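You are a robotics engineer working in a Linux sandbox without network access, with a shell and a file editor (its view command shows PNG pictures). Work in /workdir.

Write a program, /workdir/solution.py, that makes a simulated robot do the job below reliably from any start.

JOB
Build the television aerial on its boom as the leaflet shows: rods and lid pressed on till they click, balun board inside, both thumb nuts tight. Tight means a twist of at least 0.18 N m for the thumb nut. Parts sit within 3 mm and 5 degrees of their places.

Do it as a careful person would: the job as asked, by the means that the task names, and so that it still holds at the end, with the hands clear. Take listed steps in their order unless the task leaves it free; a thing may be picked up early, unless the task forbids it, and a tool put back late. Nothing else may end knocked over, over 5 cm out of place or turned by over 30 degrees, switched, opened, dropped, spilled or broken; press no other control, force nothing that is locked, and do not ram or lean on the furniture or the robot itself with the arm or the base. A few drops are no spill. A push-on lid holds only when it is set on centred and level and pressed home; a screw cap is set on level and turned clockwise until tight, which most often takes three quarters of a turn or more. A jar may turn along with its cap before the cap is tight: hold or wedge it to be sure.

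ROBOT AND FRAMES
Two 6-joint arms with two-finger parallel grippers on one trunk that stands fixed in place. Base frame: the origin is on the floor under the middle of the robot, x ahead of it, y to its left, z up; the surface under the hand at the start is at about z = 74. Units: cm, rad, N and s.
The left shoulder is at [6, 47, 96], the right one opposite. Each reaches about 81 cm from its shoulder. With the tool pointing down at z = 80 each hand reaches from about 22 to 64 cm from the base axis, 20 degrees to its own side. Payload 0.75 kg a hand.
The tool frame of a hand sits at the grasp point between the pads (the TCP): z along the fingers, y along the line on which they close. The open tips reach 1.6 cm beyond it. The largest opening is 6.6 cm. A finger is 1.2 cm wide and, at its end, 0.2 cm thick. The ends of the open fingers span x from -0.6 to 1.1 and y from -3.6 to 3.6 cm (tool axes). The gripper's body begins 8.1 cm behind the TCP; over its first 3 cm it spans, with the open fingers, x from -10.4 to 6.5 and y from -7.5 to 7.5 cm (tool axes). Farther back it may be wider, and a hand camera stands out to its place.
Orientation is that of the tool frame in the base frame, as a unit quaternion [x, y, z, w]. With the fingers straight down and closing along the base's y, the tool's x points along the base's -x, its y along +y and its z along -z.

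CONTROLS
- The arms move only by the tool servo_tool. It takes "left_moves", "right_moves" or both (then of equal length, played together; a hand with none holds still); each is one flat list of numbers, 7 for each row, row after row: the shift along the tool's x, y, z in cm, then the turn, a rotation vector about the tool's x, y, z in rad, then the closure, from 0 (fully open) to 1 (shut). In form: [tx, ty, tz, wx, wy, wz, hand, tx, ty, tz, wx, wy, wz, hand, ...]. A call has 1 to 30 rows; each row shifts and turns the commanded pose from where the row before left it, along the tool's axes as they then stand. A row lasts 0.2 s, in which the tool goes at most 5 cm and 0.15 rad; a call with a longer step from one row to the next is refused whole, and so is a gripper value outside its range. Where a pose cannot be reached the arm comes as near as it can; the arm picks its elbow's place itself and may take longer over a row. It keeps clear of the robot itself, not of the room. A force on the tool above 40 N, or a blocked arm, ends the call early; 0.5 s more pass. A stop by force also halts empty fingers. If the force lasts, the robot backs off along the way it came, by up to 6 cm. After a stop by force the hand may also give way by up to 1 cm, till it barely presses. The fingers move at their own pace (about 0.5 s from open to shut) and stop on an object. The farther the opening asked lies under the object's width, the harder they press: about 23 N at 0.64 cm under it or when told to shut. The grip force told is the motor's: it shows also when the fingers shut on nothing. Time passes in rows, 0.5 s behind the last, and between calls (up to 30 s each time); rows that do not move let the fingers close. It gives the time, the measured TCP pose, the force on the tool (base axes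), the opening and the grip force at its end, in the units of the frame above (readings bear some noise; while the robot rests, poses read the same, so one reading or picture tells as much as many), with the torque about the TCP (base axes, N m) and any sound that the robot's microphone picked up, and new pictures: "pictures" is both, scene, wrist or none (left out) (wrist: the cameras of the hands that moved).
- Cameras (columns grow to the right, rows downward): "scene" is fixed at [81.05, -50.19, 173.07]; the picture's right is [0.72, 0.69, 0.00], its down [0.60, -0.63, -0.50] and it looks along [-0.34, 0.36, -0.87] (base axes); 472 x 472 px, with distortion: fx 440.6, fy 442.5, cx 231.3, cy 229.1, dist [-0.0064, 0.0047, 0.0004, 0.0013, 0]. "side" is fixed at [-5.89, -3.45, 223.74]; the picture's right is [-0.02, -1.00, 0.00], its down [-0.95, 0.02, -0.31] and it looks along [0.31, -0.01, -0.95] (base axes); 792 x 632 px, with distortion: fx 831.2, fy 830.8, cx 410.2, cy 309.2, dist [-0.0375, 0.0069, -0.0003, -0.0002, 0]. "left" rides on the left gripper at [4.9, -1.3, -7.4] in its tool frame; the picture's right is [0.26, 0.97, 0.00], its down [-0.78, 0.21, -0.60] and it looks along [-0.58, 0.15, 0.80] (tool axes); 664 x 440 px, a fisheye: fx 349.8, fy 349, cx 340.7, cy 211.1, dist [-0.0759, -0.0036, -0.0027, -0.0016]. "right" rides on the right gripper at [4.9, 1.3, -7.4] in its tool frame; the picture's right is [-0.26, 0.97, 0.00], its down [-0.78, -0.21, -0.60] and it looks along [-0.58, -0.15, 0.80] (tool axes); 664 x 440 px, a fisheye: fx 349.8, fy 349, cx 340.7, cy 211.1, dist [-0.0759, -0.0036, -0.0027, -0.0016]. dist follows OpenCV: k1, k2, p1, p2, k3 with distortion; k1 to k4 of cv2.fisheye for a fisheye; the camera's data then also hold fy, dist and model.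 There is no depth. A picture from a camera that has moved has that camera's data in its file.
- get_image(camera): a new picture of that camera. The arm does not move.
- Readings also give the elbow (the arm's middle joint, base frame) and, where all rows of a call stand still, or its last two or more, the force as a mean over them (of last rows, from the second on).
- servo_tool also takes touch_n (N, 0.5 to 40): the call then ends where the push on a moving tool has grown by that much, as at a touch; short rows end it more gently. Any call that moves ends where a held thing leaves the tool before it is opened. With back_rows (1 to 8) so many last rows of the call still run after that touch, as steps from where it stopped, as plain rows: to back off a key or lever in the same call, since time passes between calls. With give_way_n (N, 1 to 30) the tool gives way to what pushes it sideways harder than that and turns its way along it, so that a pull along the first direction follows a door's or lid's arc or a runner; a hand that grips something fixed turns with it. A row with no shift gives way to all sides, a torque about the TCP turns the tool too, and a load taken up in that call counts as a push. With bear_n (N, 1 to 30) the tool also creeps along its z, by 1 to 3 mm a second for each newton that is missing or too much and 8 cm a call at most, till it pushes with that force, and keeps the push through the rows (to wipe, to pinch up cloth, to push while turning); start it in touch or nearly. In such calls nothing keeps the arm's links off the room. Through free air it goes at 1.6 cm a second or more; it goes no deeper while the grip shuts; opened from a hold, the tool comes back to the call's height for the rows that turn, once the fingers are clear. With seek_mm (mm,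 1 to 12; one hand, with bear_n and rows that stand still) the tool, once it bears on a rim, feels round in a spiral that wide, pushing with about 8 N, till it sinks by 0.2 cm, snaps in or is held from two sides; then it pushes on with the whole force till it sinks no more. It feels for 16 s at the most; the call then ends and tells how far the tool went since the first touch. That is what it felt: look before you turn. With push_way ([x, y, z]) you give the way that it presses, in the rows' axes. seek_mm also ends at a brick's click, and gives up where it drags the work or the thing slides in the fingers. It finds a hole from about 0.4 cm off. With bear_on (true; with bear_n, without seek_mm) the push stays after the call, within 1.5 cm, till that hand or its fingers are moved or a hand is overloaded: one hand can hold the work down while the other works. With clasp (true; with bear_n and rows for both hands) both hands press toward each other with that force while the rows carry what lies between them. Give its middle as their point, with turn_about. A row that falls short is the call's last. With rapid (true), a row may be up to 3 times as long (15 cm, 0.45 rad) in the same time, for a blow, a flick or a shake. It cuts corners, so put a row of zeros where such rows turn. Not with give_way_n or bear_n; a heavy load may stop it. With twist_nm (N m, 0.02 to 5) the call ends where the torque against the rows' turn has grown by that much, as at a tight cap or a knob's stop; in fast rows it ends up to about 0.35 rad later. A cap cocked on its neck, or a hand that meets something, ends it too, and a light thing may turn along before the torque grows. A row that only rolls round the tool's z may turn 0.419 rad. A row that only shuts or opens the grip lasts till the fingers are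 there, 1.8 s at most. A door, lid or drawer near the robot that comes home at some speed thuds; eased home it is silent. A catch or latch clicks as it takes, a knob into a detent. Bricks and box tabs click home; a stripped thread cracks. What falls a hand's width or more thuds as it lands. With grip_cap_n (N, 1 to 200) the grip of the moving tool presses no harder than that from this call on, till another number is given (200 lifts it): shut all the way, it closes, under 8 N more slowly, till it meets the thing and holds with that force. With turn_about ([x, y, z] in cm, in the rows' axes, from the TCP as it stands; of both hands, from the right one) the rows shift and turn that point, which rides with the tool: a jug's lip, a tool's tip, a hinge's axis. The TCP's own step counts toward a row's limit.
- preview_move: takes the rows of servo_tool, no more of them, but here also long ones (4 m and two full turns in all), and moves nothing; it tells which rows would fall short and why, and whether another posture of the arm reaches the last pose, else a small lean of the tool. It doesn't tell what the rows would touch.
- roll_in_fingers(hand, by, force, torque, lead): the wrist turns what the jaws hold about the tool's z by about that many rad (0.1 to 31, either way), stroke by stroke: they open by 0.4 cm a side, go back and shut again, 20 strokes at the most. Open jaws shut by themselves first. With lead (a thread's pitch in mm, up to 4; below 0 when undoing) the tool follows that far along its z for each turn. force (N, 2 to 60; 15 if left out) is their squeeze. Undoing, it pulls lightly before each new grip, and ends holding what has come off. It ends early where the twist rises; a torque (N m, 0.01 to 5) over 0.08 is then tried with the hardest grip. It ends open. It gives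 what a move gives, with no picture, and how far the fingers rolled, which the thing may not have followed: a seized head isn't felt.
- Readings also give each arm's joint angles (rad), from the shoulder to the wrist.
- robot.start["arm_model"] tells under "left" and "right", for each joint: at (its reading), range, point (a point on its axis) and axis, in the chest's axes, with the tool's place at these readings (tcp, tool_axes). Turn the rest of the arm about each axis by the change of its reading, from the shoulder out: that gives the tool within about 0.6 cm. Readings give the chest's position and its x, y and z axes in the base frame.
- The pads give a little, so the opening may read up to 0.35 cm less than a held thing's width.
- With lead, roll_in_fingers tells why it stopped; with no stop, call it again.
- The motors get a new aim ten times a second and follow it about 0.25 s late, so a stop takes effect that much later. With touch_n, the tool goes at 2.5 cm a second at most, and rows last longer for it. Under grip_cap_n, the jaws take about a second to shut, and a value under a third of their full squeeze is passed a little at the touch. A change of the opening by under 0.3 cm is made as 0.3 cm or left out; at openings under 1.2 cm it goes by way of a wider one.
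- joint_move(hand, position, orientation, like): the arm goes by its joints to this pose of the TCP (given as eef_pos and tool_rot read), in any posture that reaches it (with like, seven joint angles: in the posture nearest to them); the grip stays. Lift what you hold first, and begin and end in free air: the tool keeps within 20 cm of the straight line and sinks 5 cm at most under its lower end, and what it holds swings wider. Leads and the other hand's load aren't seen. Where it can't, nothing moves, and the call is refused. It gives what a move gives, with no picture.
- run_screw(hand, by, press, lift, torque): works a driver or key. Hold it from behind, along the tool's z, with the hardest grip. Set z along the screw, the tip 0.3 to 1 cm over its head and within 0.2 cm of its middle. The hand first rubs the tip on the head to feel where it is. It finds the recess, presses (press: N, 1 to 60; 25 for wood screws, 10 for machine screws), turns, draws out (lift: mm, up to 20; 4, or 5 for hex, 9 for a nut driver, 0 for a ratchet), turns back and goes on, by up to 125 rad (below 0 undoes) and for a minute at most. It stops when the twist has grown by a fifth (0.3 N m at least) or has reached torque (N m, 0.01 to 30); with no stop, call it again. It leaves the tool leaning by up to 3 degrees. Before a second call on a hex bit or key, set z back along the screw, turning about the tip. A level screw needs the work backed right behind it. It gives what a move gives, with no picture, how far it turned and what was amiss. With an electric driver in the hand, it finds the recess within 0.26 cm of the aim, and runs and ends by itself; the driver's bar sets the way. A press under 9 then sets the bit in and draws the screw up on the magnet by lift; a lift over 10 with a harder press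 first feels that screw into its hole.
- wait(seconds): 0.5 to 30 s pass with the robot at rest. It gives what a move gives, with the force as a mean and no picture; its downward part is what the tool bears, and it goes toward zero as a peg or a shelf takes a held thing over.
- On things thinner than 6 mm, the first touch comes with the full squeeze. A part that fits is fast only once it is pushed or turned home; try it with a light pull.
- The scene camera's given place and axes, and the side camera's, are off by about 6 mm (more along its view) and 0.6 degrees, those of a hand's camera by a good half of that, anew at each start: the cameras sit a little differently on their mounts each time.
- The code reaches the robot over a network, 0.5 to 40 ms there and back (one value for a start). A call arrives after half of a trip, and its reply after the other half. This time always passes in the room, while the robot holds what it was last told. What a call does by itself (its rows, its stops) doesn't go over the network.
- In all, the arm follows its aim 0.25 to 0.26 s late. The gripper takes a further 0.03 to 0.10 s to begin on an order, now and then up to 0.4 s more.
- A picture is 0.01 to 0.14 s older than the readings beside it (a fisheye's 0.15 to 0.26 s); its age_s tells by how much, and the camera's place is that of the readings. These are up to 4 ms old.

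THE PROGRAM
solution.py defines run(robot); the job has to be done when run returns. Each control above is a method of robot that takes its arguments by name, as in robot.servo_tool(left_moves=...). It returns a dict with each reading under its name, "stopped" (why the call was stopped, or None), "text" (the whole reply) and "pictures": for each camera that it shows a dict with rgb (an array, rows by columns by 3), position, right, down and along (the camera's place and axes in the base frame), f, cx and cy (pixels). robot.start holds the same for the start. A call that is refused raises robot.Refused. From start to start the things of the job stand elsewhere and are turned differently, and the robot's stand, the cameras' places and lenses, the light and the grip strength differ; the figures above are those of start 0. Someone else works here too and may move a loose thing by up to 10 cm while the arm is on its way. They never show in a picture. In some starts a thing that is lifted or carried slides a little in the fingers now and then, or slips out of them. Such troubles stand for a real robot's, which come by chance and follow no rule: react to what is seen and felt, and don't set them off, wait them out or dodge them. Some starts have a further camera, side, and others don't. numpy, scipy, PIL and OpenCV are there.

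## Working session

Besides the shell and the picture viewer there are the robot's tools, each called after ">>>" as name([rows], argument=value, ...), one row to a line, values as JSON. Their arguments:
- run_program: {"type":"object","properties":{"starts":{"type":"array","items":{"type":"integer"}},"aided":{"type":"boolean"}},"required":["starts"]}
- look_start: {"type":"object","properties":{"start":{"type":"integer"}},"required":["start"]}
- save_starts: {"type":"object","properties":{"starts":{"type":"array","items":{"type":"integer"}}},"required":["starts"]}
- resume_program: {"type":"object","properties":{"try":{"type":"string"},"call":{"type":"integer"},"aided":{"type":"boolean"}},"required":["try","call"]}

Start 0 reads:
t: 0.0
left_eef_pos: [27.93, 7.74, 105.56]
left_tool_rot: [0.002, 1.0, 0.009, -0.005]
left_ft_force: [-0.5, -0.3, -1.4]
left_wrist_torque: [-0.01, -0.04, 0.0]
left_width: 6.6
left_grip_force: 0.0
left_joint angles: [1.061, 0.339, 0.0, 1.124, 0.0, 1.702, 1.058]
left_elbow: [13.61, 33.41, 122.31]
right_eef_pos: [29.34, -19.74, 110.88]
right_tool_rot: [-0.002, 1.0, -0.007, -0.006]
right_ft_force: [0.2, 0.2, 0.0]
right_wrist_torque: [-0.03, 0.02, 0.05]
right_width: 6.6
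right_grip_force: 0.1
right_joint angles: [0.862, 0.024, 0.0, 1.379, 0.002, 1.758, 0.859]
right_elbow: [10.39, -41.89, 125.8]
chest position: [-0.02, -0.01, 95.98]
chest axes: [[1.0, 0.0, 0.0], [0.0, 1.0, 0.0], [0.0, 0.0, 1.0]]
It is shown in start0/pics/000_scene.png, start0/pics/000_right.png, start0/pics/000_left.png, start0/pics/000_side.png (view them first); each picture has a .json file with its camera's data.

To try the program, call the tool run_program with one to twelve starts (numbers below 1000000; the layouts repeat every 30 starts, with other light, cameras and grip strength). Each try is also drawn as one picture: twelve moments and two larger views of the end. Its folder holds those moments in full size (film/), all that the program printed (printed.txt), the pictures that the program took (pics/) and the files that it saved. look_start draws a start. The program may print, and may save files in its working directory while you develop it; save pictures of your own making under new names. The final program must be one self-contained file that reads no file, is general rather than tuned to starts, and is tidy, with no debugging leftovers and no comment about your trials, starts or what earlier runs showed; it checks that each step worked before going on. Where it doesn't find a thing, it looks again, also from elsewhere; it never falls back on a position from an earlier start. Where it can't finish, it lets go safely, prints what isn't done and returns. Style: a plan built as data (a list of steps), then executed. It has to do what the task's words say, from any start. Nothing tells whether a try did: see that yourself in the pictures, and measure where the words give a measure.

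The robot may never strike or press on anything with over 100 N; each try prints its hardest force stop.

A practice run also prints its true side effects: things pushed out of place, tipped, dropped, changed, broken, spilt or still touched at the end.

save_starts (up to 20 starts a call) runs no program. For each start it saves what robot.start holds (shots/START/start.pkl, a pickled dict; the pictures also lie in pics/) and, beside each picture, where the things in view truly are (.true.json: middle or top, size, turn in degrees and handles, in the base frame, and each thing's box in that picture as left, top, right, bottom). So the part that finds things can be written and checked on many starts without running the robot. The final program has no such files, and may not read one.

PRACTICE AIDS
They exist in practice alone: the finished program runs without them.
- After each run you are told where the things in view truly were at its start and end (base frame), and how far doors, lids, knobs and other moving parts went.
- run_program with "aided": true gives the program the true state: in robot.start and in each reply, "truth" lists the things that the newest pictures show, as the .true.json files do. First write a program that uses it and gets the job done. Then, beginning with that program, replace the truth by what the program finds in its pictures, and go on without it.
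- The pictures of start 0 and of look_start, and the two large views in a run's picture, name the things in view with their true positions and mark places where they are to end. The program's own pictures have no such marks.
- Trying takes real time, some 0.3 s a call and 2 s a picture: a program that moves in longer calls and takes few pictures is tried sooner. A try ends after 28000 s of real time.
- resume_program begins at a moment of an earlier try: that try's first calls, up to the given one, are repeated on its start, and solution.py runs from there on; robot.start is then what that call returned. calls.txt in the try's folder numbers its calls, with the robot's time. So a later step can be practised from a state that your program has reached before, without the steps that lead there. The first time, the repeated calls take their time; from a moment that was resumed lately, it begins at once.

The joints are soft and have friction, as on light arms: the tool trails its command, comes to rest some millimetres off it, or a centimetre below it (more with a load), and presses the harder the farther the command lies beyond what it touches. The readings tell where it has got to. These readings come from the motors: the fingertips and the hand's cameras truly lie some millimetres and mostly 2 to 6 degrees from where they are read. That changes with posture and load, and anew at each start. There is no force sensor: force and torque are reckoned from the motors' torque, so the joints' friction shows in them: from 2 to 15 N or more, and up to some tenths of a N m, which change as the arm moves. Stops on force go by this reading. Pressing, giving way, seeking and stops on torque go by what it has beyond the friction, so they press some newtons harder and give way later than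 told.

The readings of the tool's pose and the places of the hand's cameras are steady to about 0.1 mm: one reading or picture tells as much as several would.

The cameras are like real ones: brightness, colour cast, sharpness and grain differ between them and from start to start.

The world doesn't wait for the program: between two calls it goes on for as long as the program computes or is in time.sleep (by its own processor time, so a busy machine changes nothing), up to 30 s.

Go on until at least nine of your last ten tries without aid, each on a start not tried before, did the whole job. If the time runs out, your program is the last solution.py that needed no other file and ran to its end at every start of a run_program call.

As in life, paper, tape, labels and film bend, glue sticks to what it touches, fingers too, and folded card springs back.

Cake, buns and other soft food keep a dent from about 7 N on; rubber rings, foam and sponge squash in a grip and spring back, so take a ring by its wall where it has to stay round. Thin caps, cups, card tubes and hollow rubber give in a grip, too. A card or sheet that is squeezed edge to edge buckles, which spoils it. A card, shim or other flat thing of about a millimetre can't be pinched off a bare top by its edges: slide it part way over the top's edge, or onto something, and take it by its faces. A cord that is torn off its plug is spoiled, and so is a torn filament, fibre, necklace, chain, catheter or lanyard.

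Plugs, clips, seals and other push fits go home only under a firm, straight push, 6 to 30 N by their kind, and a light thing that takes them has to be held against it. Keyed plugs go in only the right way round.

```bash
cd /workdir; ls -laR . | head -50; cat start0/pics/*.json; nproc; free -g; python3 -c "import cv2, numpy, scipy; print(cv2.__version__, numpy.__version__, scipy.__version__)"
```

```text
.:
total 16
drwxr-xr-x  4 agent agent 4096 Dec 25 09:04 .
drwxr-xr-x 22 root  root  4096 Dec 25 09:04 ..
drwxr-xr-x  2 agent agent 4096 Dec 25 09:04 pics
drwxr-xr-x  3 agent agent 4096 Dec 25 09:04 start0

./pics:
total 8
drwxr-xr-x 2 agent agent 4096 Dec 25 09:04 .
drwxr-xr-x 4 agent agent 4096 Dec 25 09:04 ..

./start0:
total 12
drwxr-xr-x 3 agent agent 4096 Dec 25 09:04 .
drwxr-xr-x 4 agent agent 4096 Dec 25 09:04 ..
drwxr-xr-x 2 agent agent 4096 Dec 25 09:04 pics

./start0/pics:
total 1756
drwxr-xr-x 2 agent agent   4096 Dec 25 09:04 .
drwxr-xr-x 3 agent agent   4096 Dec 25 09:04 ..
-rw-r--r-- 1 agent agent    274 Jan  1  1970 000_left.json
-rw-r--r-- 1 agent agent 417303 Jan  1  1970 000_left.png
-rw-r--r-- 1 agent agent    276 Jan  1  1970 000_right.json
-rw-r--r-- 1 agent agent 333459 Jan  1  1970 000_right.png
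-rw-r--r-- 1 agent agent    273 Jan  1  1970 000_scene.json
-rw-r--r-- 1 agent agent 338677 Jan  1  1970 000_scene.png
-rw-r--r-- 1 agent agent    275 Jan  1  1970 000_side.json
-rw-r--r-- 1 agent agent 677199 Jan  1  1970 000_side.png
{"position": [23.22, 6.31, 113.01], "right": [-0.2525, 0.9673, 0.0221], "down": [0.7831, 0.1909, 0.5918], "along": [0.5682, 0.1668, -0.8058], "f": 349.8, "cx": 340.7, "cy": 211.1, "fy": 349.0, "dist": [-0.0759, -0.0036, -0.0027, -0.0016], "model": "fisheye", "age_s": 0.176}{"position": [24.56, -18.32, 118.36], "right": [0.2532, 0.9673, -0.016], "down": [0.7841, -0.1955, 0.589], "along": [0.5667, -0.1616, -0.8079], "f": 349.8, "cx": 340.7, "cy": 211.1, "fy": 349.0, "dist": [-0.0759, -0.0036, -0.0027, -0.0016], "model": "fisheye", "age_s": 0.187}{"position": [81.05, -50.19, 173.07], "right": [0.7218, 0.6921, 0.0], "down": [0.6005, -0.6263, -0.4971], "along": [-0.344, 0.3588, -0.8677], "f": 440.6, "cx": 231.3, "cy": 229.1, "fy": 442.5, "dist": [-0.0064, 0.0047, 0.0004, 0.0013, 0], "model": "radial", "age_s": 0.067}{"position": [-5.89, -3.45, 223.74], "right": [-0.0248, -0.9997, 0.0], "down": [-0.9502, 0.0236, -0.3107], "along": [0.3106, -0.0077, -0.9505], "f": 831.2, "cx": 410.2, "cy": 309.2, "fy": 830.8, "dist": [-0.0375, 0.0069, -0.0003, -0.0002, 0], "model": "radial", "age_s": 0.1}2
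               total        used        free      shared  buff/cache   available
Mem:               3           0           3           0           0           3
Swap:              0           0           0
4.12.0 2.3.5 1.16.1
```

View /workdir/start0/pics/000_scene.png

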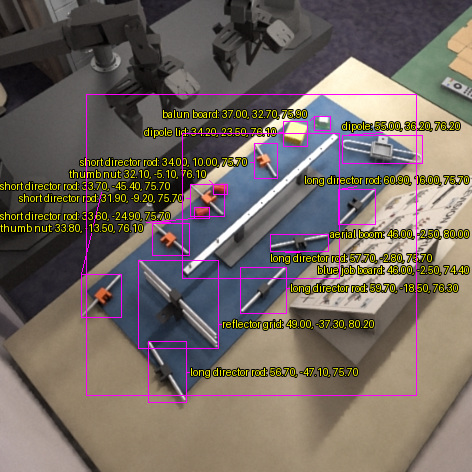

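View /workdir/start0/pics/000_side.png

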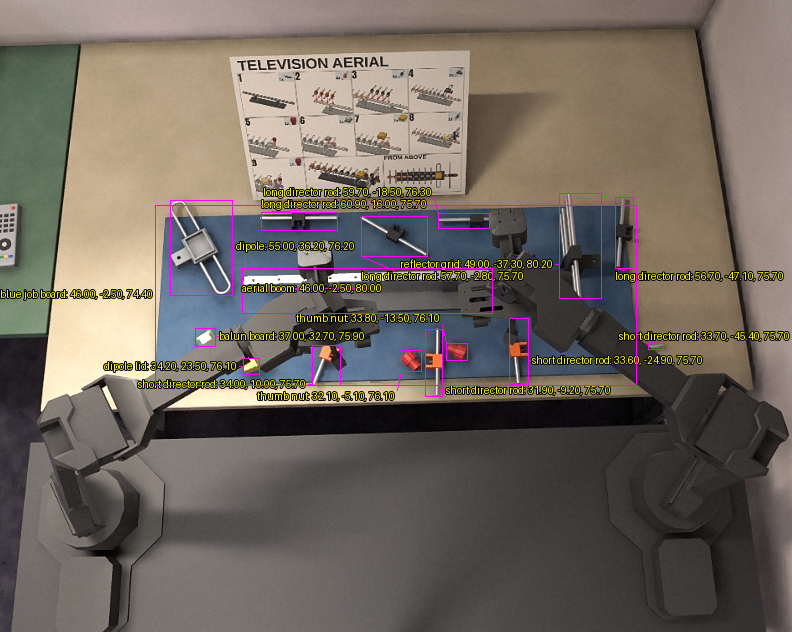

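View /workdir/start0/pics/000_left.png

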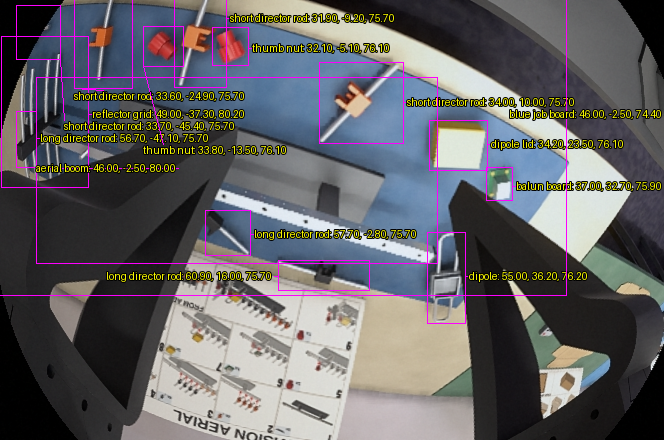

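View /workdir/start0/pics/000_right.png

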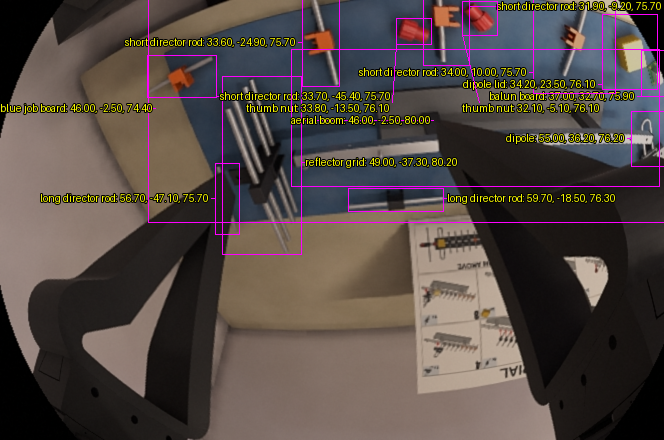

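>>> save_starts(starts=[0,1,2,3,4,5,6,7,8,9,10,11,12,13,14,15,16,17,18,19])

```text
shots/0: start.pkl, pics/000_scene.true.json, pics/000_right.true.json, pics/000_left.true.json, pics/000_side.true.json
shots/1: start.pkl, pics/000_scene.true.json, pics/000_right.true.json, pics/000_left.true.json, pics/000_side.true.json
shots/2: start.pkl, pics/000_scene.true.json, pics/000_right.true.json, pics/000_left.true.json, pics/000_side.true.json
shots/3: start.pkl, pics/000_scene.true.json, pics/000_right.true.json, pics/000_left.true.json, pics/000_side.true.json
shots/4: start.pkl, pics/000_scene.true.json, pics/000_right.true.json, pics/000_left.true.json, pics/000_side.true.json
shots/5: start.pkl, pics/000_scene.true.json, pics/000_right.true.json, pics/000_left.true.json, pics/000_side.true.json
shots/6: start.pkl, pics/000_scene.true.json, pics/000_right.true.json, pics/000_left.true.json, pics/000_side.true.json
shots/7: start.pkl, pics/000_scene.true.json, pics/000_right.true.json, pics/000_left.true.json, pics/000_side.true.json
shots/8: start.pkl, pics/000_scene.true.json, pics/000_right.true.json, pics/000_left.true.json, pics/000_side.true.json
shots/9: start.pkl, pics/000_scene.true.json, pics/000_right.true.json, pics/000_left.true.json, pics/000_side.true.json
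shots/10: start.pkl, pics/000_scene.true.json, pics/000_right.true.json, pics/000_left.true.json, pics/000_side.true.json
shots/11: start.pkl, pics/000_scene.true.json, pics/000_right.true.json, pics/000_left.true.json, pics/000_side.true.json
shots/12: start.pkl, pics/000_scene.true.json, pics/000_right.true.json, pics/000_left.true.json, pics/000_side.true.json
shots/13: start.pkl, pics/000_scene.true.json, pics/000_right.true.json, pics/000_left.true.json, pics/000_side.true.json
shots/14: start.pkl, pics/000_scene.true.json, pics/000_right.true.json, pics/000_left.true.json, pics/000_side.true.json
shots/15: start.pkl, pics/000_scene.true.json, pics/000_right.true.json, pics/000_left.true.json, pics/000_side.true.json
shots/16: start.pkl, pics/000_scene.true.json, pics/000_right.true.json, pics/000_left.true.json, pics/000_side.true.json
shots/17: start.pkl, pics/000_scene.true.json, pics/000_right.true.json, pics/000_left.true.json, pics/000_side.true.json
shots/18: start.pkl, pics/000_scene.true.json, pics/000_right.true.json, pics/000_left.true.json, pics/000_side.true.json
shots/19: start.pkl, pics/000_scene.true.json, pics/000_right.true.json, pics/000_left.true.json, pics/000_side.true.json
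```

>>> look_start(start=1)

```text
t: 0.0
left_eef_pos: [32.86, 12.94, 98.92]
left_tool_rot: [0.002, 1.0, 0.009, -0.007]
left_ft_force: [-0.1, 0.8, -0.3]
left_wrist_torque: [0.03, -0.02, 0.01]
left_width: 6.6
left_grip_force: 0.0
left_joint angles: [0.902, 0.284, 0.0, 1.428, 0.002, 1.452, 0.899]
left_elbow: [14.69, 35.91, 123.09]
right_eef_pos: [32.47, -13.91, 98.95]
right_tool_rot: [-0.003, 1.0, -0.009, -0.006]
right_ft_force: [-0.5, 0.2, -0.9]
right_wrist_torque: [0.0, 0.03, 0.0]
right_width: 6.6
right_grip_force: 0.0
right_joint angles: [0.895, 0.248, 0.0, 1.48, 0.0, 1.435, 0.89]
right_elbow: [14.2, -36.7, 123.59]
chest position: [-0.01, -0.0, 96.0]
chest axes: [[1.0, 0.0004, 0.0], [-0.0004, 1.0, 0.0], [0.0, 0.0, 1.0]]
pictures: runs/002_start1/pics/000_scene.png, runs/002_start1/pics/000_right.png, runs/002_start1/pics/000_left.png, runs/002_start1/pics/000_side.png
```

```bash
cd /workdir; python3 -c "
import json,pickle
s=pickle.load(open('shots/0/start.pkl','rb'))
for k,v in s.items():
    if k=='pictures':
        for c,p in v.items(): print(c,{a:(b.shape if hasattr(b,'shape') and b.ndim>1 else b) for a,b in p.items()})
    else: print(k,repr(v))
for t in json.load(open('shots/0/pics/000_scene.true.json')): print(t)
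"; ls shots/0/pics runs/002_start1 runs/002_start1/pics
```

```text
stopped None
text 't: 0.0\nleft_eef_pos: [27.93, 7.74, 105.56]\nleft_tool_rot: [0.002, 1.0, 0.009, -0.005]\nleft_ft_force: [-0.5, -0.3, -1.4]\nleft_wrist_torque: [-0.01, -0.04, 0.0]\nleft_width: 6.6\nleft_grip_force: 0.0\nleft_joint angles: [1.061, 0.339, 0.0, 1.124, 0.0, 1.702, 1.058]\nleft_elbow: [13.61, 33.41, 122.31]\nright_eef_pos: [29.34, -19.74, 110.88]\nright_tool_rot: [-0.002, 1.0, -0.007, -0.006]\nright_ft_force: [0.2, 0.2, 0.0]\nright_wrist_torque: [-0.03, 0.02, 0.05]\nright_width: 6.6\nright_grip_force: 0.1\nright_joint angles: [0.862, 0.024, 0.0, 1.379, 0.002, 1.758, 0.859]\nright_elbow: [10.39, -41.89, 125.8]\nchest position: [-0.02, -0.01, 95.98]\nchest axes: [[1.0, 0.0, 0.0], [0.0, 1.0, 0.0], [0.0, 0.0, 1.0]]'
t 0.0
left_eef_pos [27.93, 7.74, 105.56]
left_tool_rot [0.002, 1.0, 0.009, -0.005]
left_ft_force [-0.5, -0.3, -1.4]
left_wrist_torque [-0.01, -0.04, 0.0]
left_width 6.6
left_grip_force 0.0
left_joint angles [1.061, 0.339, 0.0, 1.124, 0.0, 1.702, 1.058]
left_elbow [13.61, 33.41, 122.31]
right_eef_pos [29.34, -19.74, 110.88]
right_tool_rot [-0.002, 1.0, -0.007, -0.006]
right_ft_force [0.2, 0.2, 0.0]
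right_wrist_torque [-0.03, 0.02, 0.05]
right_width 6.6
right_grip_force 0.1
right_joint angles [0.862, 0.024, 0.0, 1.379, 0.002, 1.758, 0.859]
right_elbow [10.39, -41.89, 125.8]
chest position [-0.02, -0.01, 95.98]
chest axes [[1.0, 0.0, 0.0], [0.0, 1.0, 0.0], [0.0, 0.0, 1.0]]
scene {'position': array([ 81.05, -50.19, 173.07]), 'right': array([0.7218, 0.6921, 0.    ]), 'down': array([ 0.6005, -0.6263, -0.4971]), 'along': array([-0.344 ,  0.3588, -0.8677]), 'f': 440.6, 'cx': 231.3, 'cy': 229.1, 'fy': 442.5, 'dist': array([-0.0064,  0.0047,  0.0004,  0.0013,  0.    ]), 'model': 'radial', 'age_s': 0.067, 'rgb': (472, 472, 3)}
right {'position': array([ 24.56, -18.32, 118.36]), 'right': array([ 0.2532,  0.9673, -0.016 ]), 'down': array([ 0.7841, -0.1955,  0.589 ]), 'along': array([ 0.5667, -0.1616, -0.8079]), 'f': 349.8, 'cx': 340.7, 'cy': 211.1, 'fy': 349.0, 'dist': array([-0.0759, -0.0036, -0.0027, -0.0016]), 'model': 'fisheye', 'age_s': 0.187, 'rgb': (440, 664, 3)}
left {'position': array([ 23.22,   6.31, 113.01]), 'right': array([-0.2525,  0.9673,  0.0221]), 'down': array([0.7831, 0.1909, 0.5918]), 'along': array([ 0.5682,  0.1668, -0.8058]), 'f': 349.8, 'cx': 340.7, 'cy': 211.1, 'fy': 349.0, 'dist': array([-0.0759, -0.0036, -0.0027, -0.0016]), 'model': 'fisheye', 'age_s': 0.176, 'rgb': (440, 664, 3)}
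side {'position': array([ -5.89,  -3.45, 223.74]), 'right': array([-0.0248, -0.9997,  0.    ]), 'down': array([-0.9502,  0.0236, -0.3107]), 'along': array([ 0.3106, -0.0077, -0.9505]), 'f': 831.2, 'cx': 410.2, 'cy': 309.2, 'fy': 830.8, 'dist': array([-0.0375,  0.0069, -0.0003, -0.0002,  0.    ]), 'model': 'radial', 'age_s': 0.1, 'rgb': (632, 792, 3)}
arm_model {'left': {'at': [1.06133, 0.33912, 0.0, 1.12434, 0.00052, 1.701, 1.05767], 'range': [[-3.05433, 3.05433], [-1.81514, 1.22173], [0.0, 0.0], [0.03491, 3.10669], [-3.05433, 3.05433], [-1.8326, 2.19911], [-3.05433, 3.05433]], 'point': [[6.0, 47.0, -4.8], [6.0, 47.0, 0.0], [6.0, 47.0, 0.0], [13.61, 33.38, 26.31], [23.3, 16.02, 28.45], [28.15, 7.34, 29.52], [28.03, 7.55, 19.05]], 'axis': [[0.0, 0.0, -1.0], [0.873, 0.4877, 0.0], [0.0, 0.0, 0.0], [0.873, 0.4877, 0.0], [-0.4849, 0.868, -0.1071], [0.8731, 0.4876, -0.0006], [0.0117, -0.0197, 0.9997]], 'slides': [False, False, False, False, False, False, False], 'tcp': [27.93, 7.74, 9.55], 'tool_axes': [[-0.9999, 0.0029, 0.011], [0.0031, 0.9998, 0.0197], [-0.0109, 0.0197, -0.9997]]}, 'right': {'at': [0.86237, 0.02443, 0.0, 1.37881, 0.00175, 1.75737, 0.85853], 'range': [[-3.05433, 3.05433], [-1.81514, 1.22173], [0.0, 0.0], [0.03491, 3.10669], [-3.05433, 3.05433], [-1.8326, 2.19911], [-3.05433, 3.05433]], 'point': [[6.0, -47.0, -4.81], [6.0, -47.0, 0.0], [6.0, -47.0, 0.0], [10.35, -41.92, 29.85], [23.18, -26.95, 33.18], [29.6, -19.46, 34.85], [29.45, -19.6, 24.38]], 'axis': [[0.0, 0.0, 1.0], [-0.7594, 0.6506, 0.0], [0.0, 0.0, 0.0], [-0.7594, 0.6506, 0.0], [0.6415, 0.7488, 0.1667], [-0.7596, 0.6504, 0.0017], [-0.0137, -0.0134, -0.9998]], 'slides': [False, False, False, False, False, False, False], 'tcp': [29.33, -19.73, 14.88], 'tool_axes': [[-0.9999, -0.0033, 0.0129], [-0.0034,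 0.9999, -0.0134], [-0.0129, -0.0134, -0.9998]]}}
time_s
things
runs/002_start1:
pics

runs/002_start1/pics:
000_left.json
000_left.png
000_right.json
000_right.png
000_scene.json
000_scene.png
000_side.json
000_side.png

shots/0/pics:
000_left.json
000_left.png
000_left.true.json
000_right.json
000_right.png
000_right.true.json
000_scene.json
000_scene.png
000_scene.true.json
000_side.json
000_side.png
000_side.true.json
```

View /workdir/runs/002_start1/pics/000_side.png

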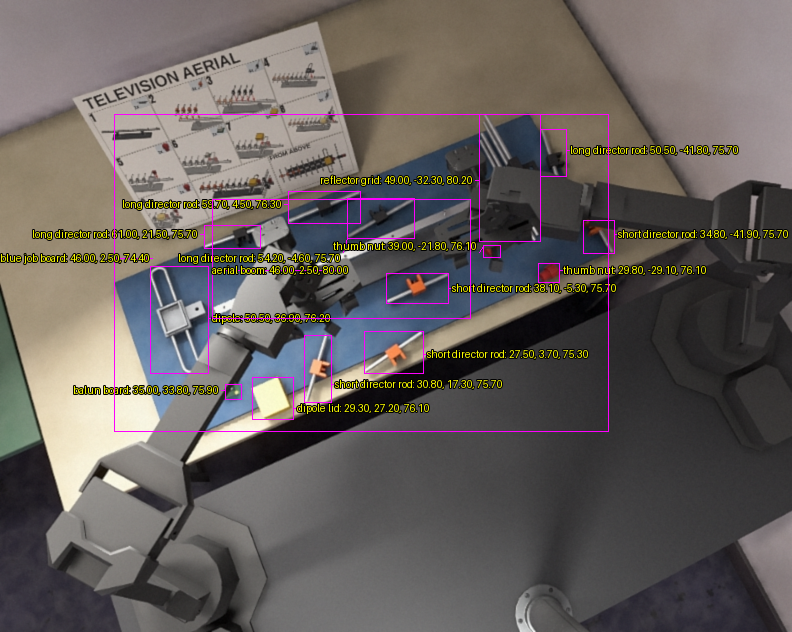

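```bash
cd /workdir; python3 -c "
import json
for t in json.load(open('shots/0/pics/000_scene.true.json'))['things']: print(t)
"; python3 -c "
import cv2
im=cv2.imread('/workdir/shots/0/pics/000_side.png')
c=im[45:205,225:475]
cv2.imwrite('/workdir/pics/leaf.png',cv2.resize(c,None,fx=5,fy=5,interpolation=cv2.INTER_CUBIC))
"
```

```text
{'name': 'dipole', 'centre': [55.0, 36.2, 76.2], 'size': [8.2, 22.6, 2.8], 'yaw': 119.0, 'tilt': 0, 'foot_top_z': [74.8, 77.6], 'box': [342, 135, 422, 163]}
{'name': 'balun board', 'centre': [37.0, 32.7, 75.9], 'size': [3.5, 4.3, 2.2], 'yaw': 122.0, 'tilt': 0, 'foot_top_z': [74.8, 77.0], 'box': [314, 116, 330, 130]}
{'name': 'reflector grid', 'centre': [49.0, -37.3, 80.2], 'size': [6.7, 24.0, 10.9], 'yaw': -90.0, 'tilt': 0, 'foot_top_z': [74.8, 85.7], 'box': [138, 260, 218, 348]}
{'name': 'short director rod', 'centre': [34.0, 10.0, 75.7], 'size': [1.8, 12.5, 3.1], 'yaw': 65.0, 'tilt': 90, 'foot_top_z': [74.8, 76.6], 'box': [254, 143, 277, 178]}
{'name': 'short director rod', 'centre': [31.9, -9.2, 75.7], 'size': [1.8, 12.5, 3.1], 'yaw': -96.0, 'tilt': 90, 'foot_top_z': [74.8, 76.6], 'box': [190, 184, 224, 216]}
{'name': 'short director rod', 'centre': [33.6, -24.9, 75.7], 'size': [1.8, 12.5, 3.1], 'yaw': 88.0, 'tilt': 90, 'foot_top_z': [74.8, 76.6], 'box': [152, 223, 189, 255]}
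{'name': 'short director rod', 'centre': [33.7, -45.4, 75.7], 'size': [1.8, 12.5, 3.1], 'yaw': -176.0, 'tilt': 90, 'foot_top_z': [74.8, 76.6], 'box': [81, 274, 121, 317]}
{'name': 'long director rod', 'centre': [60.9, 16.0, 75.7], 'size': [1.8, 14.8, 3.1], 'yaw': -5.0, 'tilt': 90, 'foot_top_z': [74.8, 76.6], 'box': [338, 189, 375, 224]}
{'name': 'long director rod', 'centre': [57.7, -2.8, 75.7], 'size': [1.8, 14.8, 3.1], 'yaw': 143.0, 'tilt': 90, 'foot_top_z': [74.8, 76.6], 'box': [270, 234, 328, 251]}
{'name': 'long director rod', 'centre': [59.7, -18.5, 76.3], 'size': [1.8, 14.8, 3.1], 'yaw': 0.0, 'tilt': 0, 'foot_top_z': [74.8, 77.9], 'box': [240, 267, 286, 313]}
{'name': 'long director rod', 'centre': [56.7, -47.1, 75.7], 'size': [1.8, 14.8, 3.1], 'yaw': 77.0, 'tilt': 90, 'foot_top_z': [74.8, 76.6], 'box': [148, 341, 186, 402]}
{'name': 'dipole lid', 'centre': [34.2, 23.5, 76.1], 'size': [5.0, 5.8, 2.6], 'yaw': 21.0, 'tilt': 0, 'foot_top_z': [74.8, 77.4], 'box': [283, 121, 307, 146]}
{'name': 'thumb nut', 'centre': [32.1, -5.1, 76.1], 'size': [2.6, 2.6, 3.4], 'yaw': -141.0, 'tilt': 90, 'foot_top_z': [74.8, 77.4], 'box': [213, 184, 227, 194]}
{'name': 'thumb nut', 'centre': [33.8, -13.5, 76.1], 'size': [2.6, 2.6, 3.4], 'yaw': 64.0, 'tilt': 90, 'foot_top_z': [74.8, 77.4], 'box': [194, 207, 209, 218]}
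{'name': 'aerial boom', 'centre': [46.0, -2.5, 80.0], 'size': [55.2, 8.0, 10.5], 'yaw': -90.0, 'tilt': 0, 'foot_top_z': [74.8, 85.3], 'box': [182, 133, 339, 278]}
{'name': 'blue job board', 'centre': [46.0, -2.5, 74.4], 'size': [90.0, 34.0, 0.8], 'yaw': -90.0, 'tilt': 0, 'foot_top_z': [74.0, 74.8], 'box': [86, 94, 416, 395]}
```

View /workdir/pics/leaf.png

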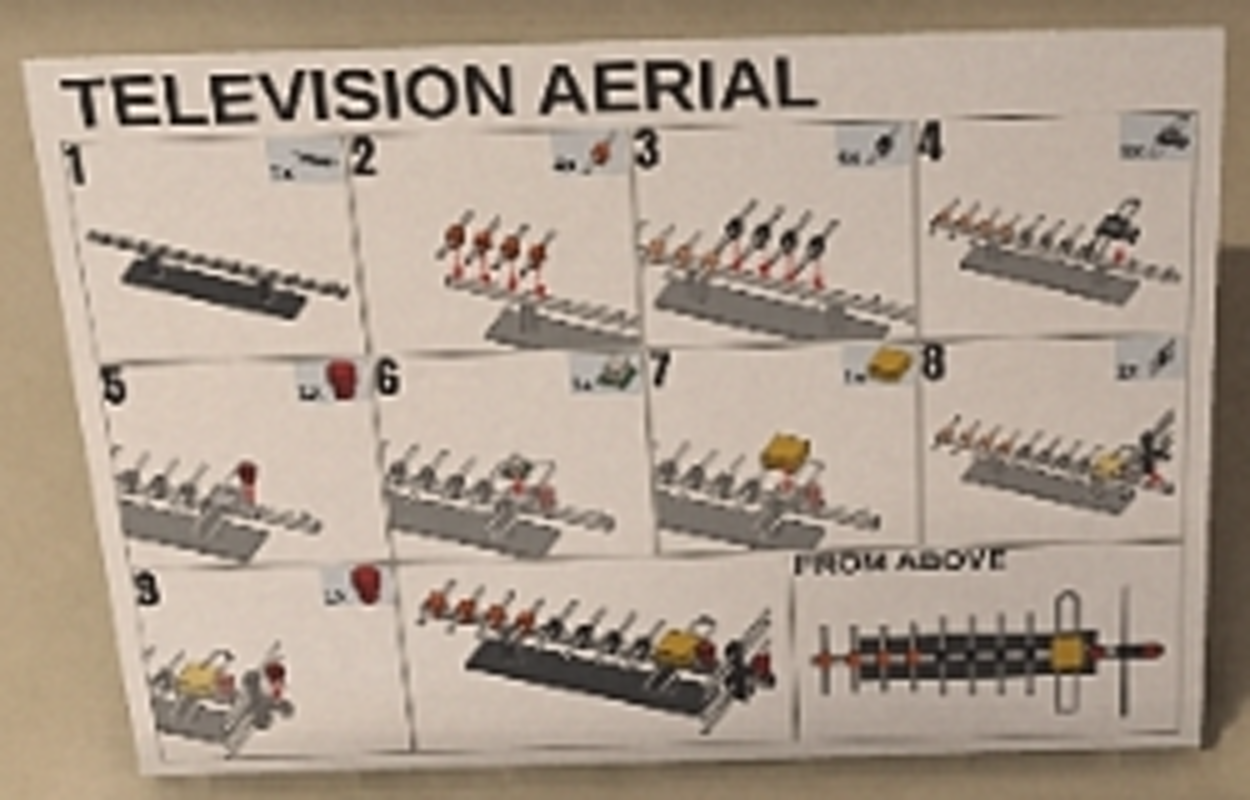

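>>> save_starts(starts=[20,21,22,23,24,25,26,27,28,29])

```text
shots/20: start.pkl, pics/000_scene.true.json, pics/000_right.true.json, pics/000_left.true.json, pics/000_side.true.json
shots/21: start.pkl, pics/000_scene.true.json, pics/000_right.true.json, pics/000_left.true.json, pics/000_side.true.json
shots/22: start.pkl, pics/000_scene.true.json, pics/000_right.true.json, pics/000_left.true.json, pics/000_side.true.json
shots/23: start.pkl, pics/000_scene.true.json, pics/000_right.true.json, pics/000_left.true.json, pics/000_side.true.json
shots/24: start.pkl, pics/000_scene.true.json, pics/000_right.true.json, pics/000_left.true.json, pics/000_side.true.json
shots/25: start.pkl, pics/000_scene.true.json, pics/000_right.true.json, pics/000_left.true.json, pics/000_side.true.json
shots/26: start.pkl, pics/000_scene.true.json, pics/000_right.true.json, pics/000_left.true.json, pics/000_side.true.json
shots/27: start.pkl, pics/000_scene.true.json, pics/000_right.true.json, pics/000_left.true.json, pics/000_side.true.json
shots/28: start.pkl, pics/000_scene.true.json, pics/000_right.true.json, pics/000_left.true.json, pics/000_side.true.json
shots/29: start.pkl, pics/000_scene.true.json, pics/000_right.true.json, pics/000_left.true.json, pics/000_side.true.json
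```

```bash
cd /workdir; cat > survey.py <<'E'
import json,pickle,glob
for i in range(30):
    T={}
    s=pickle.load(open(f'shots/{i}/start.pkl','rb'))
    allt=[]
    for f in glob.glob(f'shots/{i}/pics/*.true.json'):
        for t in json.load(open(f))['things']:
            k=(t['name'],tuple(t['centre']))
            T[k]=t
    print('---',i,[ (c,p['rgb'].shape[:2],p['position'].tolist()) for c,p in s['pictures'].items() if c in('scene','side')], s['left_eef_pos'],s['right_eef_pos'],s['chest position'])
    for k in sorted(T):
        t=T[k]; print('  ',t['name'][:10].ljust(10),t['centre'],t['size'],t['yaw'],t['tilt'],t['foot_top_z'], {a:b for a,b in t.items() if a not in('name','centre','size','yaw','tilt','foot_top_z','box')} or '')
E
python3 survey.py > survey.txt; head -140 survey.txt
```

```text
--- 0 [('scene', (472, 472), [81.05, -50.19, 173.07]), ('side', (632, 792), [-5.89, -3.45, 223.74])] [27.93, 7.74, 105.56] [29.34, -19.74, 110.88] [-0.02, -0.01, 95.98]
   aerial boo [46.0, -2.5, 80.0] [55.2, 8.0, 10.5] -90.0 0 [74.8, 85.3] 
   balun boar [37.0, 32.7, 75.9] [3.5, 4.3, 2.2] 122.0 0 [74.8, 77.0] 
   blue job b [46.0, -2.5, 74.4] [90.0, 34.0, 0.8] -90.0 0 [74.0, 74.8] 
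   dipole     [55.0, 36.2, 76.2] [8.2, 22.6, 2.8] 119.0 0 [74.8, 77.6] 
   dipole lid [34.2, 23.5, 76.1] [5.0, 5.8, 2.6] 21.0 0 [74.8, 77.4] 
   long direc [56.7, -47.1, 75.7] [1.8, 14.8, 3.1] 77.0 90 [74.8, 76.6] 
   long direc [57.7, -2.8, 75.7] [1.8, 14.8, 3.1] 143.0 90 [74.8, 76.6] 
   long direc [59.7, -18.5, 76.3] [1.8, 14.8, 3.1] 0.0 0 [74.8, 77.9] 
   long direc [60.9, 16.0, 75.7] [1.8, 14.8, 3.1] -5.0 90 [74.8, 76.6] 
   reflector  [49.0, -37.3, 80.2] [6.7, 24.0, 10.9] -90.0 0 [74.8, 85.7] 
   short dire [31.9, -9.2, 75.7] [1.8, 12.5, 3.1] -96.0 90 [74.8, 76.6] 
   short dire [33.6, -24.9, 75.7] [1.8, 12.5, 3.1] 88.0 90 [74.8, 76.6] 
   short dire [33.7, -45.4, 75.7] [1.8, 12.5, 3.1] -176.0 90 [74.8, 76.6] 
   short dire [34.0, 10.0, 75.7] [1.8, 12.5, 3.1] 65.0 90 [74.8, 76.6] 
   thumb nut  [32.1, -5.1, 76.1] [2.6, 2.6, 3.4] -141.0 90 [74.8, 77.4] 
   thumb nut  [33.8, -13.5, 76.1] [2.6, 2.6, 3.4] 64.0 90 [74.8, 77.4] 
--- 1 [('scene', (472, 472), [-31.87, 120.71, 191.26]), ('side', (632, 792), [6.88, 10.05, 184.54])] [32.86, 12.94, 98.92] [32.47, -13.91, 98.95] [-0.01, -0.0, 96.0]
   aerial boo [46.0, 2.5, 80.0] [55.2, 8.0, 10.5] -90.0 0 [74.8, 85.3] 
   balun boar [35.0, 33.8, 75.9] [3.5, 4.3, 2.2] -96.0 0 [74.8, 77.0] 
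   blue job b [46.0, 2.5, 74.4] [90.0, 34.0, 0.8] -90.0 0 [74.0, 74.8] 
   dipole     [50.5, 36.9, 76.2] [8.2, 22.6, 2.8] -90.0 0 [74.8, 77.6] 
   dipole lid [29.3, 27.2, 76.1] [5.0, 5.8, 2.6] 90.0 0 [74.8, 77.4] 
   long direc [50.5, -41.8, 75.7] [1.8, 14.8, 3.1] 82.0 90 [74.8, 76.6] 
   long direc [54.2, -4.6, 75.7] [1.8, 14.8, 3.1] -176.0 90 [74.8, 76.6] 
   long direc [59.7, 4.5, 76.3] [1.8, 14.8, 3.1] 0.0 0 [74.8, 77.9] 
   long direc [61.0, 21.5, 75.7] [1.8, 14.8, 3.1] -7.0 90 [74.8, 76.6] 
   reflector  [49.0, -32.3, 80.2] [6.7, 24.0, 10.9] -90.0 0 [74.8, 85.7] 
   short dire [27.5, 3.7, 75.3] [1.8, 12.5, 3.1] -180.0 75 [73.8, 76.9] 
   short dire [30.8, 17.3, 75.7] [1.8, 12.5, 3.1] 46.0 90 [74.8, 76.6] 
   short dire [34.8, -41.9, 75.7] [1.8, 12.5, 3.1] -90.0 90 [74.8, 76.6] 
   short dire [38.1, -5.3, 75.7] [1.8, 12.5, 3.1] 177.0 90 [74.8, 76.6] 
   thumb nut  [29.8, -29.1, 76.1] [2.6, 2.6, 3.4] 97.0 90 [74.8, 77.4] 
   thumb nut  [39.0, -21.8, 76.1] [2.6, 2.6, 3.4] -71.0 90 [74.8, 77.4] 
--- 2 [('scene', (472, 472), [14.36, 88.49, 195.34]), ('side', (632, 792), [16.56, 8.39, 190.91])] [33.32, 11.82, 98.88] [42.55, -26.64, 101.5] [-0.01, 0.01, 96.0]
   aerial boo [46.0, 2.5, 80.0] [55.2, 8.0, 10.5] -90.0 0 [74.8, 85.3] 
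   balun boar [30.9, 48.2, 75.8] [3.5, 4.3, 2.2] -38.0 15 [74.0, 77.5] 
   blue job b [46.0, 2.5, 74.4] [90.0, 34.0, 0.8] -90.0 0 [74.0, 74.8] 
   dipole     [50.5, 36.9, 76.2] [8.2, 22.6, 2.8] -90.0 0 [74.8, 77.6] 
   dipole lid [43.8, 48.2, 76.0] [5.0, 5.8, 2.6] -161.0 12 [74.0, 78.0] 
   long direc [54.0, -38.0, 76.3] [1.8, 14.8, 3.1] 90.0 0 [74.8, 77.9] 
   long direc [56.5, 18.8, 75.7] [1.8, 14.8, 3.1] -9.0 90 [74.8, 76.6] 
   long direc [61.4, -17.9, 75.7] [1.8, 14.8, 3.1] -4.0 90 [74.8, 76.6] 
   long direc [62.2, 21.1, 75.7] [1.8, 14.8, 3.1] -178.0 90 [74.8, 76.6] 
   reflector  [49.0, -32.3, 80.2] [6.7, 24.0, 10.9] -90.0 0 [74.8, 85.7] 
   short dire [31.0, -13.2, 75.7] [1.8, 12.5, 3.1] -62.0 90 [74.8, 76.6] 
   short dire [32.8, 12.9, 75.7] [1.8, 12.5, 3.1] -82.0 90 [74.8, 76.6] 
   short dire [34.4, 3.6, 75.7] [1.8, 12.5, 3.1] 54.0 90 [74.8, 76.6] 
   short dire [50.0, -42.3, 75.7] [1.8, 12.5, 3.1] 18.0 90 [74.8, 76.6] 
   thumb nut  [27.1, -35.3, 75.4] [2.6, 2.6, 3.4] -144.0 70 [73.3, 77.5] 
   thumb nut  [29.2, -24.6, 76.1] [2.6, 2.6, 3.4] 75.0 90 [74.5, 77.6] 
--- 3 [('scene', (472, 472), [90.93, -52.48, 172.68]), ('side', (632, 792), [19.46, -23.99, 193.26])] [35.21, 0.98, 98.64] [35.23, -34.34, 109.65] [-0.01, -0.01, 96.02]
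   aerial boo [46.0, -12.5, 80.0] [55.2, 8.0, 10.5] -90.0 0 [74.8, 85.3] 
   balun boar [29.3, 31.9, 75.9] [3.5, 4.3, 2.2] -140.0 0 [74.8, 77.0] 
   blue job b [46.0, -12.5, 74.4] [90.0, 34.0, 0.8] -90.0 0 [74.0, 74.8] 
   dipole     [50.2, 26.4, 76.2] [8.2, 22.6, 2.8] 76.0 0 [74.8, 77.6] 
   dipole lid [29.9, 21.3, 76.1] [5.0, 5.8, 2.6] -65.0 0 [74.8, 77.4] 
   long direc [54.0, -53.0, 76.3] [1.8, 14.8, 3.1] 90.0 0 [74.8, 77.9] 
   long direc [54.8, -3.7, 75.7] [1.8, 14.8, 3.1] 1.0 90 [74.8, 76.6] 
   long direc [55.9, -32.1, 75.7] [1.8, 14.8, 3.1] -16.0 90 [74.8, 76.6] 
   long direc [59.7, -10.5, 76.3] [1.8, 14.8, 3.1] 0.0 0 [74.8, 77.9] 
   reflector  [49.0, -47.3, 80.2] [6.7, 24.0, 10.9] -90.0 0 [74.8, 85.7] 
   short dire [31.3, -26.5, 75.7] [1.8, 12.5, 3.1] -141.0 90 [74.8, 76.6] 
   short dire [32.7, -58.8, 75.4] [1.8, 12.5, 3.1] -90.0 78 [73.2, 77.6] 
   short dire [33.4, 4.8, 75.7] [1.8, 12.5, 3.1] 22.0 90 [74.8, 76.6] 
   short dire [38.1, -9.0, 75.7] [1.8, 12.5, 3.1] -174.0 90 [74.8, 76.6] 
   thumb nut  [29.6, -43.5, 76.1] [2.6, 2.6, 3.4] 39.0 90 [74.8, 77.4] 
   thumb nut  [39.3, -26.6, 76.1] [2.6, 2.6, 3.4] 174.0 90 [74.8, 77.4] 
--- 4 [('scene', (472, 472), [89.38, 39.65, 167.85]), ('side', (632, 792), [7.51, -44.89, 223.13])] [35.14, 1.89, 98.66] [33.55, -38.73, 103.54] [-0.01, -0.01, 96.01]
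   aerial boo [46.0, -7.5, 80.0] [55.2, 8.0, 10.5] -90.0 0 [74.8, 85.3] 
   balun boar [46.6, 38.3, 75.7] [3.5, 4.3, 2.2] 117.0 15 [74.0, 77.5] 
   blue job b [46.0, -7.5, 74.4] [90.0, 34.0, 0.8] -90.0 0 [74.0, 74.8] 
   dipole     [50.5, 26.9, 76.2] [8.2, 22.6, 2.8] -90.0 0 [74.8, 77.6] 
   dipole lid [29.5, 25.7, 76.1] [5.0, 5.8, 2.6] -123.0 0 [74.8, 77.4] 
   long direc [57.1, -28.7, 75.7] [1.8, 14.8, 3.1] -15.0 90 [74.8, 76.6] 
   long direc [58.3, -1.6, 75.7] [1.8, 14.8, 3.1] -139.0 90 [74.8, 76.6] 
   long direc [58.8, -50.9, 75.7] [1.8, 14.8, 3.1] 101.0 90 [74.8, 76.6] 
   long direc [59.7, 12.5, 76.3] [1.8, 14.8, 3.1] 0.0 0 [74.8, 77.9] 
   reflector  [49.0, -42.3, 80.2] [6.7, 24.0, 10.9] -90.0 0 [74.8, 85.7] 
   short dire [27.0, -6.6, 75.5] [1.8, 12.5, 3.1] 172.0 180 [74.0, 77.1] 
   short dire [29.8, 14.1, 75.7] [1.8, 12.5, 3.1] 34.0 90 [74.8, 76.6] 
   short dire [35.1, -24.7, 75.7] [1.8, 12.5, 3.1] -17.0 90 [74.8, 76.6] 
   short dire [40.5, -51.0, 75.7] [1.8, 12.5, 3.1] 70.0 90 [74.8, 76.6] 
   thumb nut  [27.1, -27.4, 75.3] [2.6, 2.6, 3.4] -180.0 90 [73.4, 77.1] 
   thumb nut  [32.7, -55.6, 75.7] [2.6, 2.6, 3.4] -78.0 180 [74.0, 77.4] 
--- 5 [('scene', (472, 472), [69.28, 40.32, 172.18]), ('side', (632, 792), [19.51, -18.85, 190.97])] [34.64, 6.75, 101.62] [35.61, -31.19, 102.8] [-0.01, -0.02, 96.01]
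   aerial boo [46.0, -7.5, 80.0] [55.2, 8.0, 10.5] -90.0 0 [74.8, 85.3] 
   balun boar [38.0, 6.2, 75.9] [3.5, 4.3, 2.2] -162.0 0 [74.8, 77.0] 
   blue job b [46.0, -7.5, 74.4] [90.0, 34.0, 0.8] -90.0 0 [74.0, 74.8] 
   dipole     [51.9, 25.9, 76.2] [8.2, 22.6, 2.8] 92.0 0 [74.8, 77.6] 
   dipole lid [47.5, 34.2, 76.1] [5.0, 5.8, 2.6] -90.0 0 [74.8, 77.4] 
   long direc [55.3, 11.7, 75.7] [1.8, 14.8, 3.1] -9.0 90 [74.8, 76.6] 
   long direc [55.7, -20.0, 75.7] [1.8, 14.8, 3.1] -4.0 90 [74.8, 76.6] 
   long direc [59.2, -49.1, 75.7] [1.8, 14.8, 3.1] -93.0 90 [74.8, 76.6] 
   long direc [59.7, 12.5, 76.3] [1.8, 14.8, 3.1] 0.0 0 [74.8, 77.9] 
   reflector  [49.0, -42.3, 80.2] [6.7, 24.0, 10.9] -90.0 0 [74.8, 85.7] 
   short dire [30.9, -53.1, 75.6] [1.8, 12.5, 3.1] -90.0 87 [73.4, 77.8] 
   short dire [30.9, -31.1, 75.7] [1.8, 12.5, 3.1] -38.0 90 [74.8, 76.6] 
   short dire [31.5, -17.0, 75.7] [1.8, 12.5, 3.1] 82.0 90 [74.8, 76.6] 
   short dire [32.9, 18.5, 75.7] [1.8, 12.5, 3.1] -176.0 90 [74.8, 76.6] 
   thumb nut  [38.9, -22.1, 76.1] [2.6, 2.6, 3.4] 44.0 90 [74.8, 77.4] 
   thumb nut  [40.3, -49.9, 76.1] [2.6, 2.6, 3.4] 70.0 90 [74.8, 77.4] 
--- 6 [('scene', (472, 472), [-1.35, 72.75, 199.39]), ('side', (632, 792), [62.8, -8.78, 231.35])] [34.96, 4.64, 98.71] [38.58, -26.88, 102.83] [-0.02, -0.01, 96.01]
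   aerial boo [51.0, -2.5, 80.0] [55.2, 8.0, 10.5] -90.0 0 [74.8, 85.3] 
   balun boar [42.8, 10.1, 75.9] [3.5, 4.3, 2.2] 158.0 0 [74.8, 77.0] 
   blue job b [51.0, -2.5, 74.4] [90.0, 34.0, 0.8] -90.0 0 [74.0, 74.8] 
   dipole     [55.5, 31.9, 76.2] [8.2, 22.6, 2.8] -90.0 0 [74.8, 77.6] 
   dipole lid [36.2, 39.7, 76.1] [5.0, 5.8, 2.6] -85.0 0 [74.8, 77.4] 
   long direc [60.4, 11.6, 75.7] [1.8, 14.8, 3.1] -170.0 90 [74.8, 76.6] 
   long direc [63.3, -19.8, 75.7] [1.8, 14.8, 3.1] -149.0 90 [74.8, 76.6] 
   long direc [64.7, 17.5, 76.3] [1.8, 14.8, 3.1] 0.0 0 [74.8, 77.9] 
   long direc [65.2, -48.8, 75.4] [1.8, 14.8, 3.1] -90.0 77 [73.3, 77.5] 
   reflector  [54.0, -37.3, 80.2] [6.7, 24.0, 10.9] -90.0 0 [74.8, 85.7] 
   short dire [36.9, 9.1, 75.7] [1.8, 12.5, 3.1] 159.0 90 [74.8, 76.6] 
   short dire [37.7, -28.4, 75.7] [1.8, 12.5, 3.1] 124.0 90 [74.8, 76.6] 
   short dire [42.3, -10.5, 75.7] [1.8, 12.5, 3.1] -9.0 90 [74.8, 76.6] 
   short dire [42.5, -43.0, 76.3] [1.8, 12.5, 3.1] 90.0 0 [74.8, 77.9] 
   thumb nut  [37.5, -35.5, 76.5] [2.6, 2.6, 3.4] 90.0 0 [74.8, 78.2] 
   thumb nut  [40.9, -48.5, 75.5] [2.6, 2.6, 3.4] -14.0 99 [73.7, 77.3] 
--- 7 [('scene', (472, 472), [14.68, 45.08, 175.56]), ('side', (632, 792), [-4.03, -35.14, 220.56])] [34.2, 8.78, 101.4] [41.12, -36.65, 108.39] [0.02, 0.01, 96.0]
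   aerial boo [51.0, -7.5, 80.0] [55.2, 8.0, 10.5] -90.0 0 [74.8, 85.3] 
   balun boar [37.7, 36.5, 75.9] [3.5, 4.3, 2.2] 74.0 0 [74.8, 77.0] 
   blue job b [51.0, -7.5, 74.4] [90.0, 34.0, 0.8] -90.0 0 [74.0, 74.8] 
   dipole     [57.5, 30.3, 76.2] [8.2, 22.6, 2.8] 101.0 0 [74.8, 77.6] 
   dipole lid [36.0, 26.0, 76.1] [5.0, 5.8, 2.6] 89.0 0 [74.8, 77.4] 
   long direc [58.6, -26.5, 75.7] [1.8, 14.8, 3.1] -178.0 90 [74.8, 76.6] 
   long direc [64.7, -54.0, 75.3] [1.8, 14.8, 3.1] -90.0 75 [73.8, 76.8] 
   long direc [64.7, -5.5, 76.3] [1.8, 14.8, 3.1] 0.0 0 [74.8, 77.9] 
   long direc [64.7, 12.5, 76.3] [1.8, 14.8, 3.1] 0.0 0 [74.8, 77.9] 
   reflector  [54.0, -42.3, 80.2] [6.7, 24.0, 10.9] -90.0 0 [74.8, 85.7] 
   short dire [37.4, 14.2, 75.7] [1.8, 12.5, 3.1] -94.0 90 [74.8, 76.6] 
   short dire [39.0, -34.3, 75.7] [1.8, 12.5, 3.1] -84.0 90 [74.8, 76.6] 
   short dire [42.1, -22.2, 75.7] [1.8, 12.5, 3.1] -165.0 90 [74.8, 76.6] 
   short dire [43.4, 1.8, 75.7] [1.8, 12.5, 3.1] 157.0 90 [74.8, 76.6] 
   thumb nut  [35.3, -39.8, 76.1] [2.6, 2.6, 3.4] 37.0 90 [74.8, 77.4] 
   thumb nut  [45.4, -56.1, 75.3] [2.6, 2.6, 3.4] -61.0 90 [73.4, 77.1] 
--- 8 [('scene', (472, 472), [73.53, 65.64, 150.52]), ('side', (632, 792), [7.24, 1.71, 184.33])] [34.85, 5.97, 103.57] [43.21, -30.52, 102.14] [0.03, 0.0, 96.0]
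   aerial boo [46.0, -2.5, 80.0] [55.2, 8.0, 10.5] -90.0 0 [74.8, 85.3] 
   balun boar [37.4, 10.8, 75.9] [3.5, 4.3, 2.2] -18.0 0 [74.8, 77.0] 
   blue job b [46.0, -2.5, 74.4] [90.0, 34.0, 0.8] -90.0 0 [74.0, 74.8] 
```

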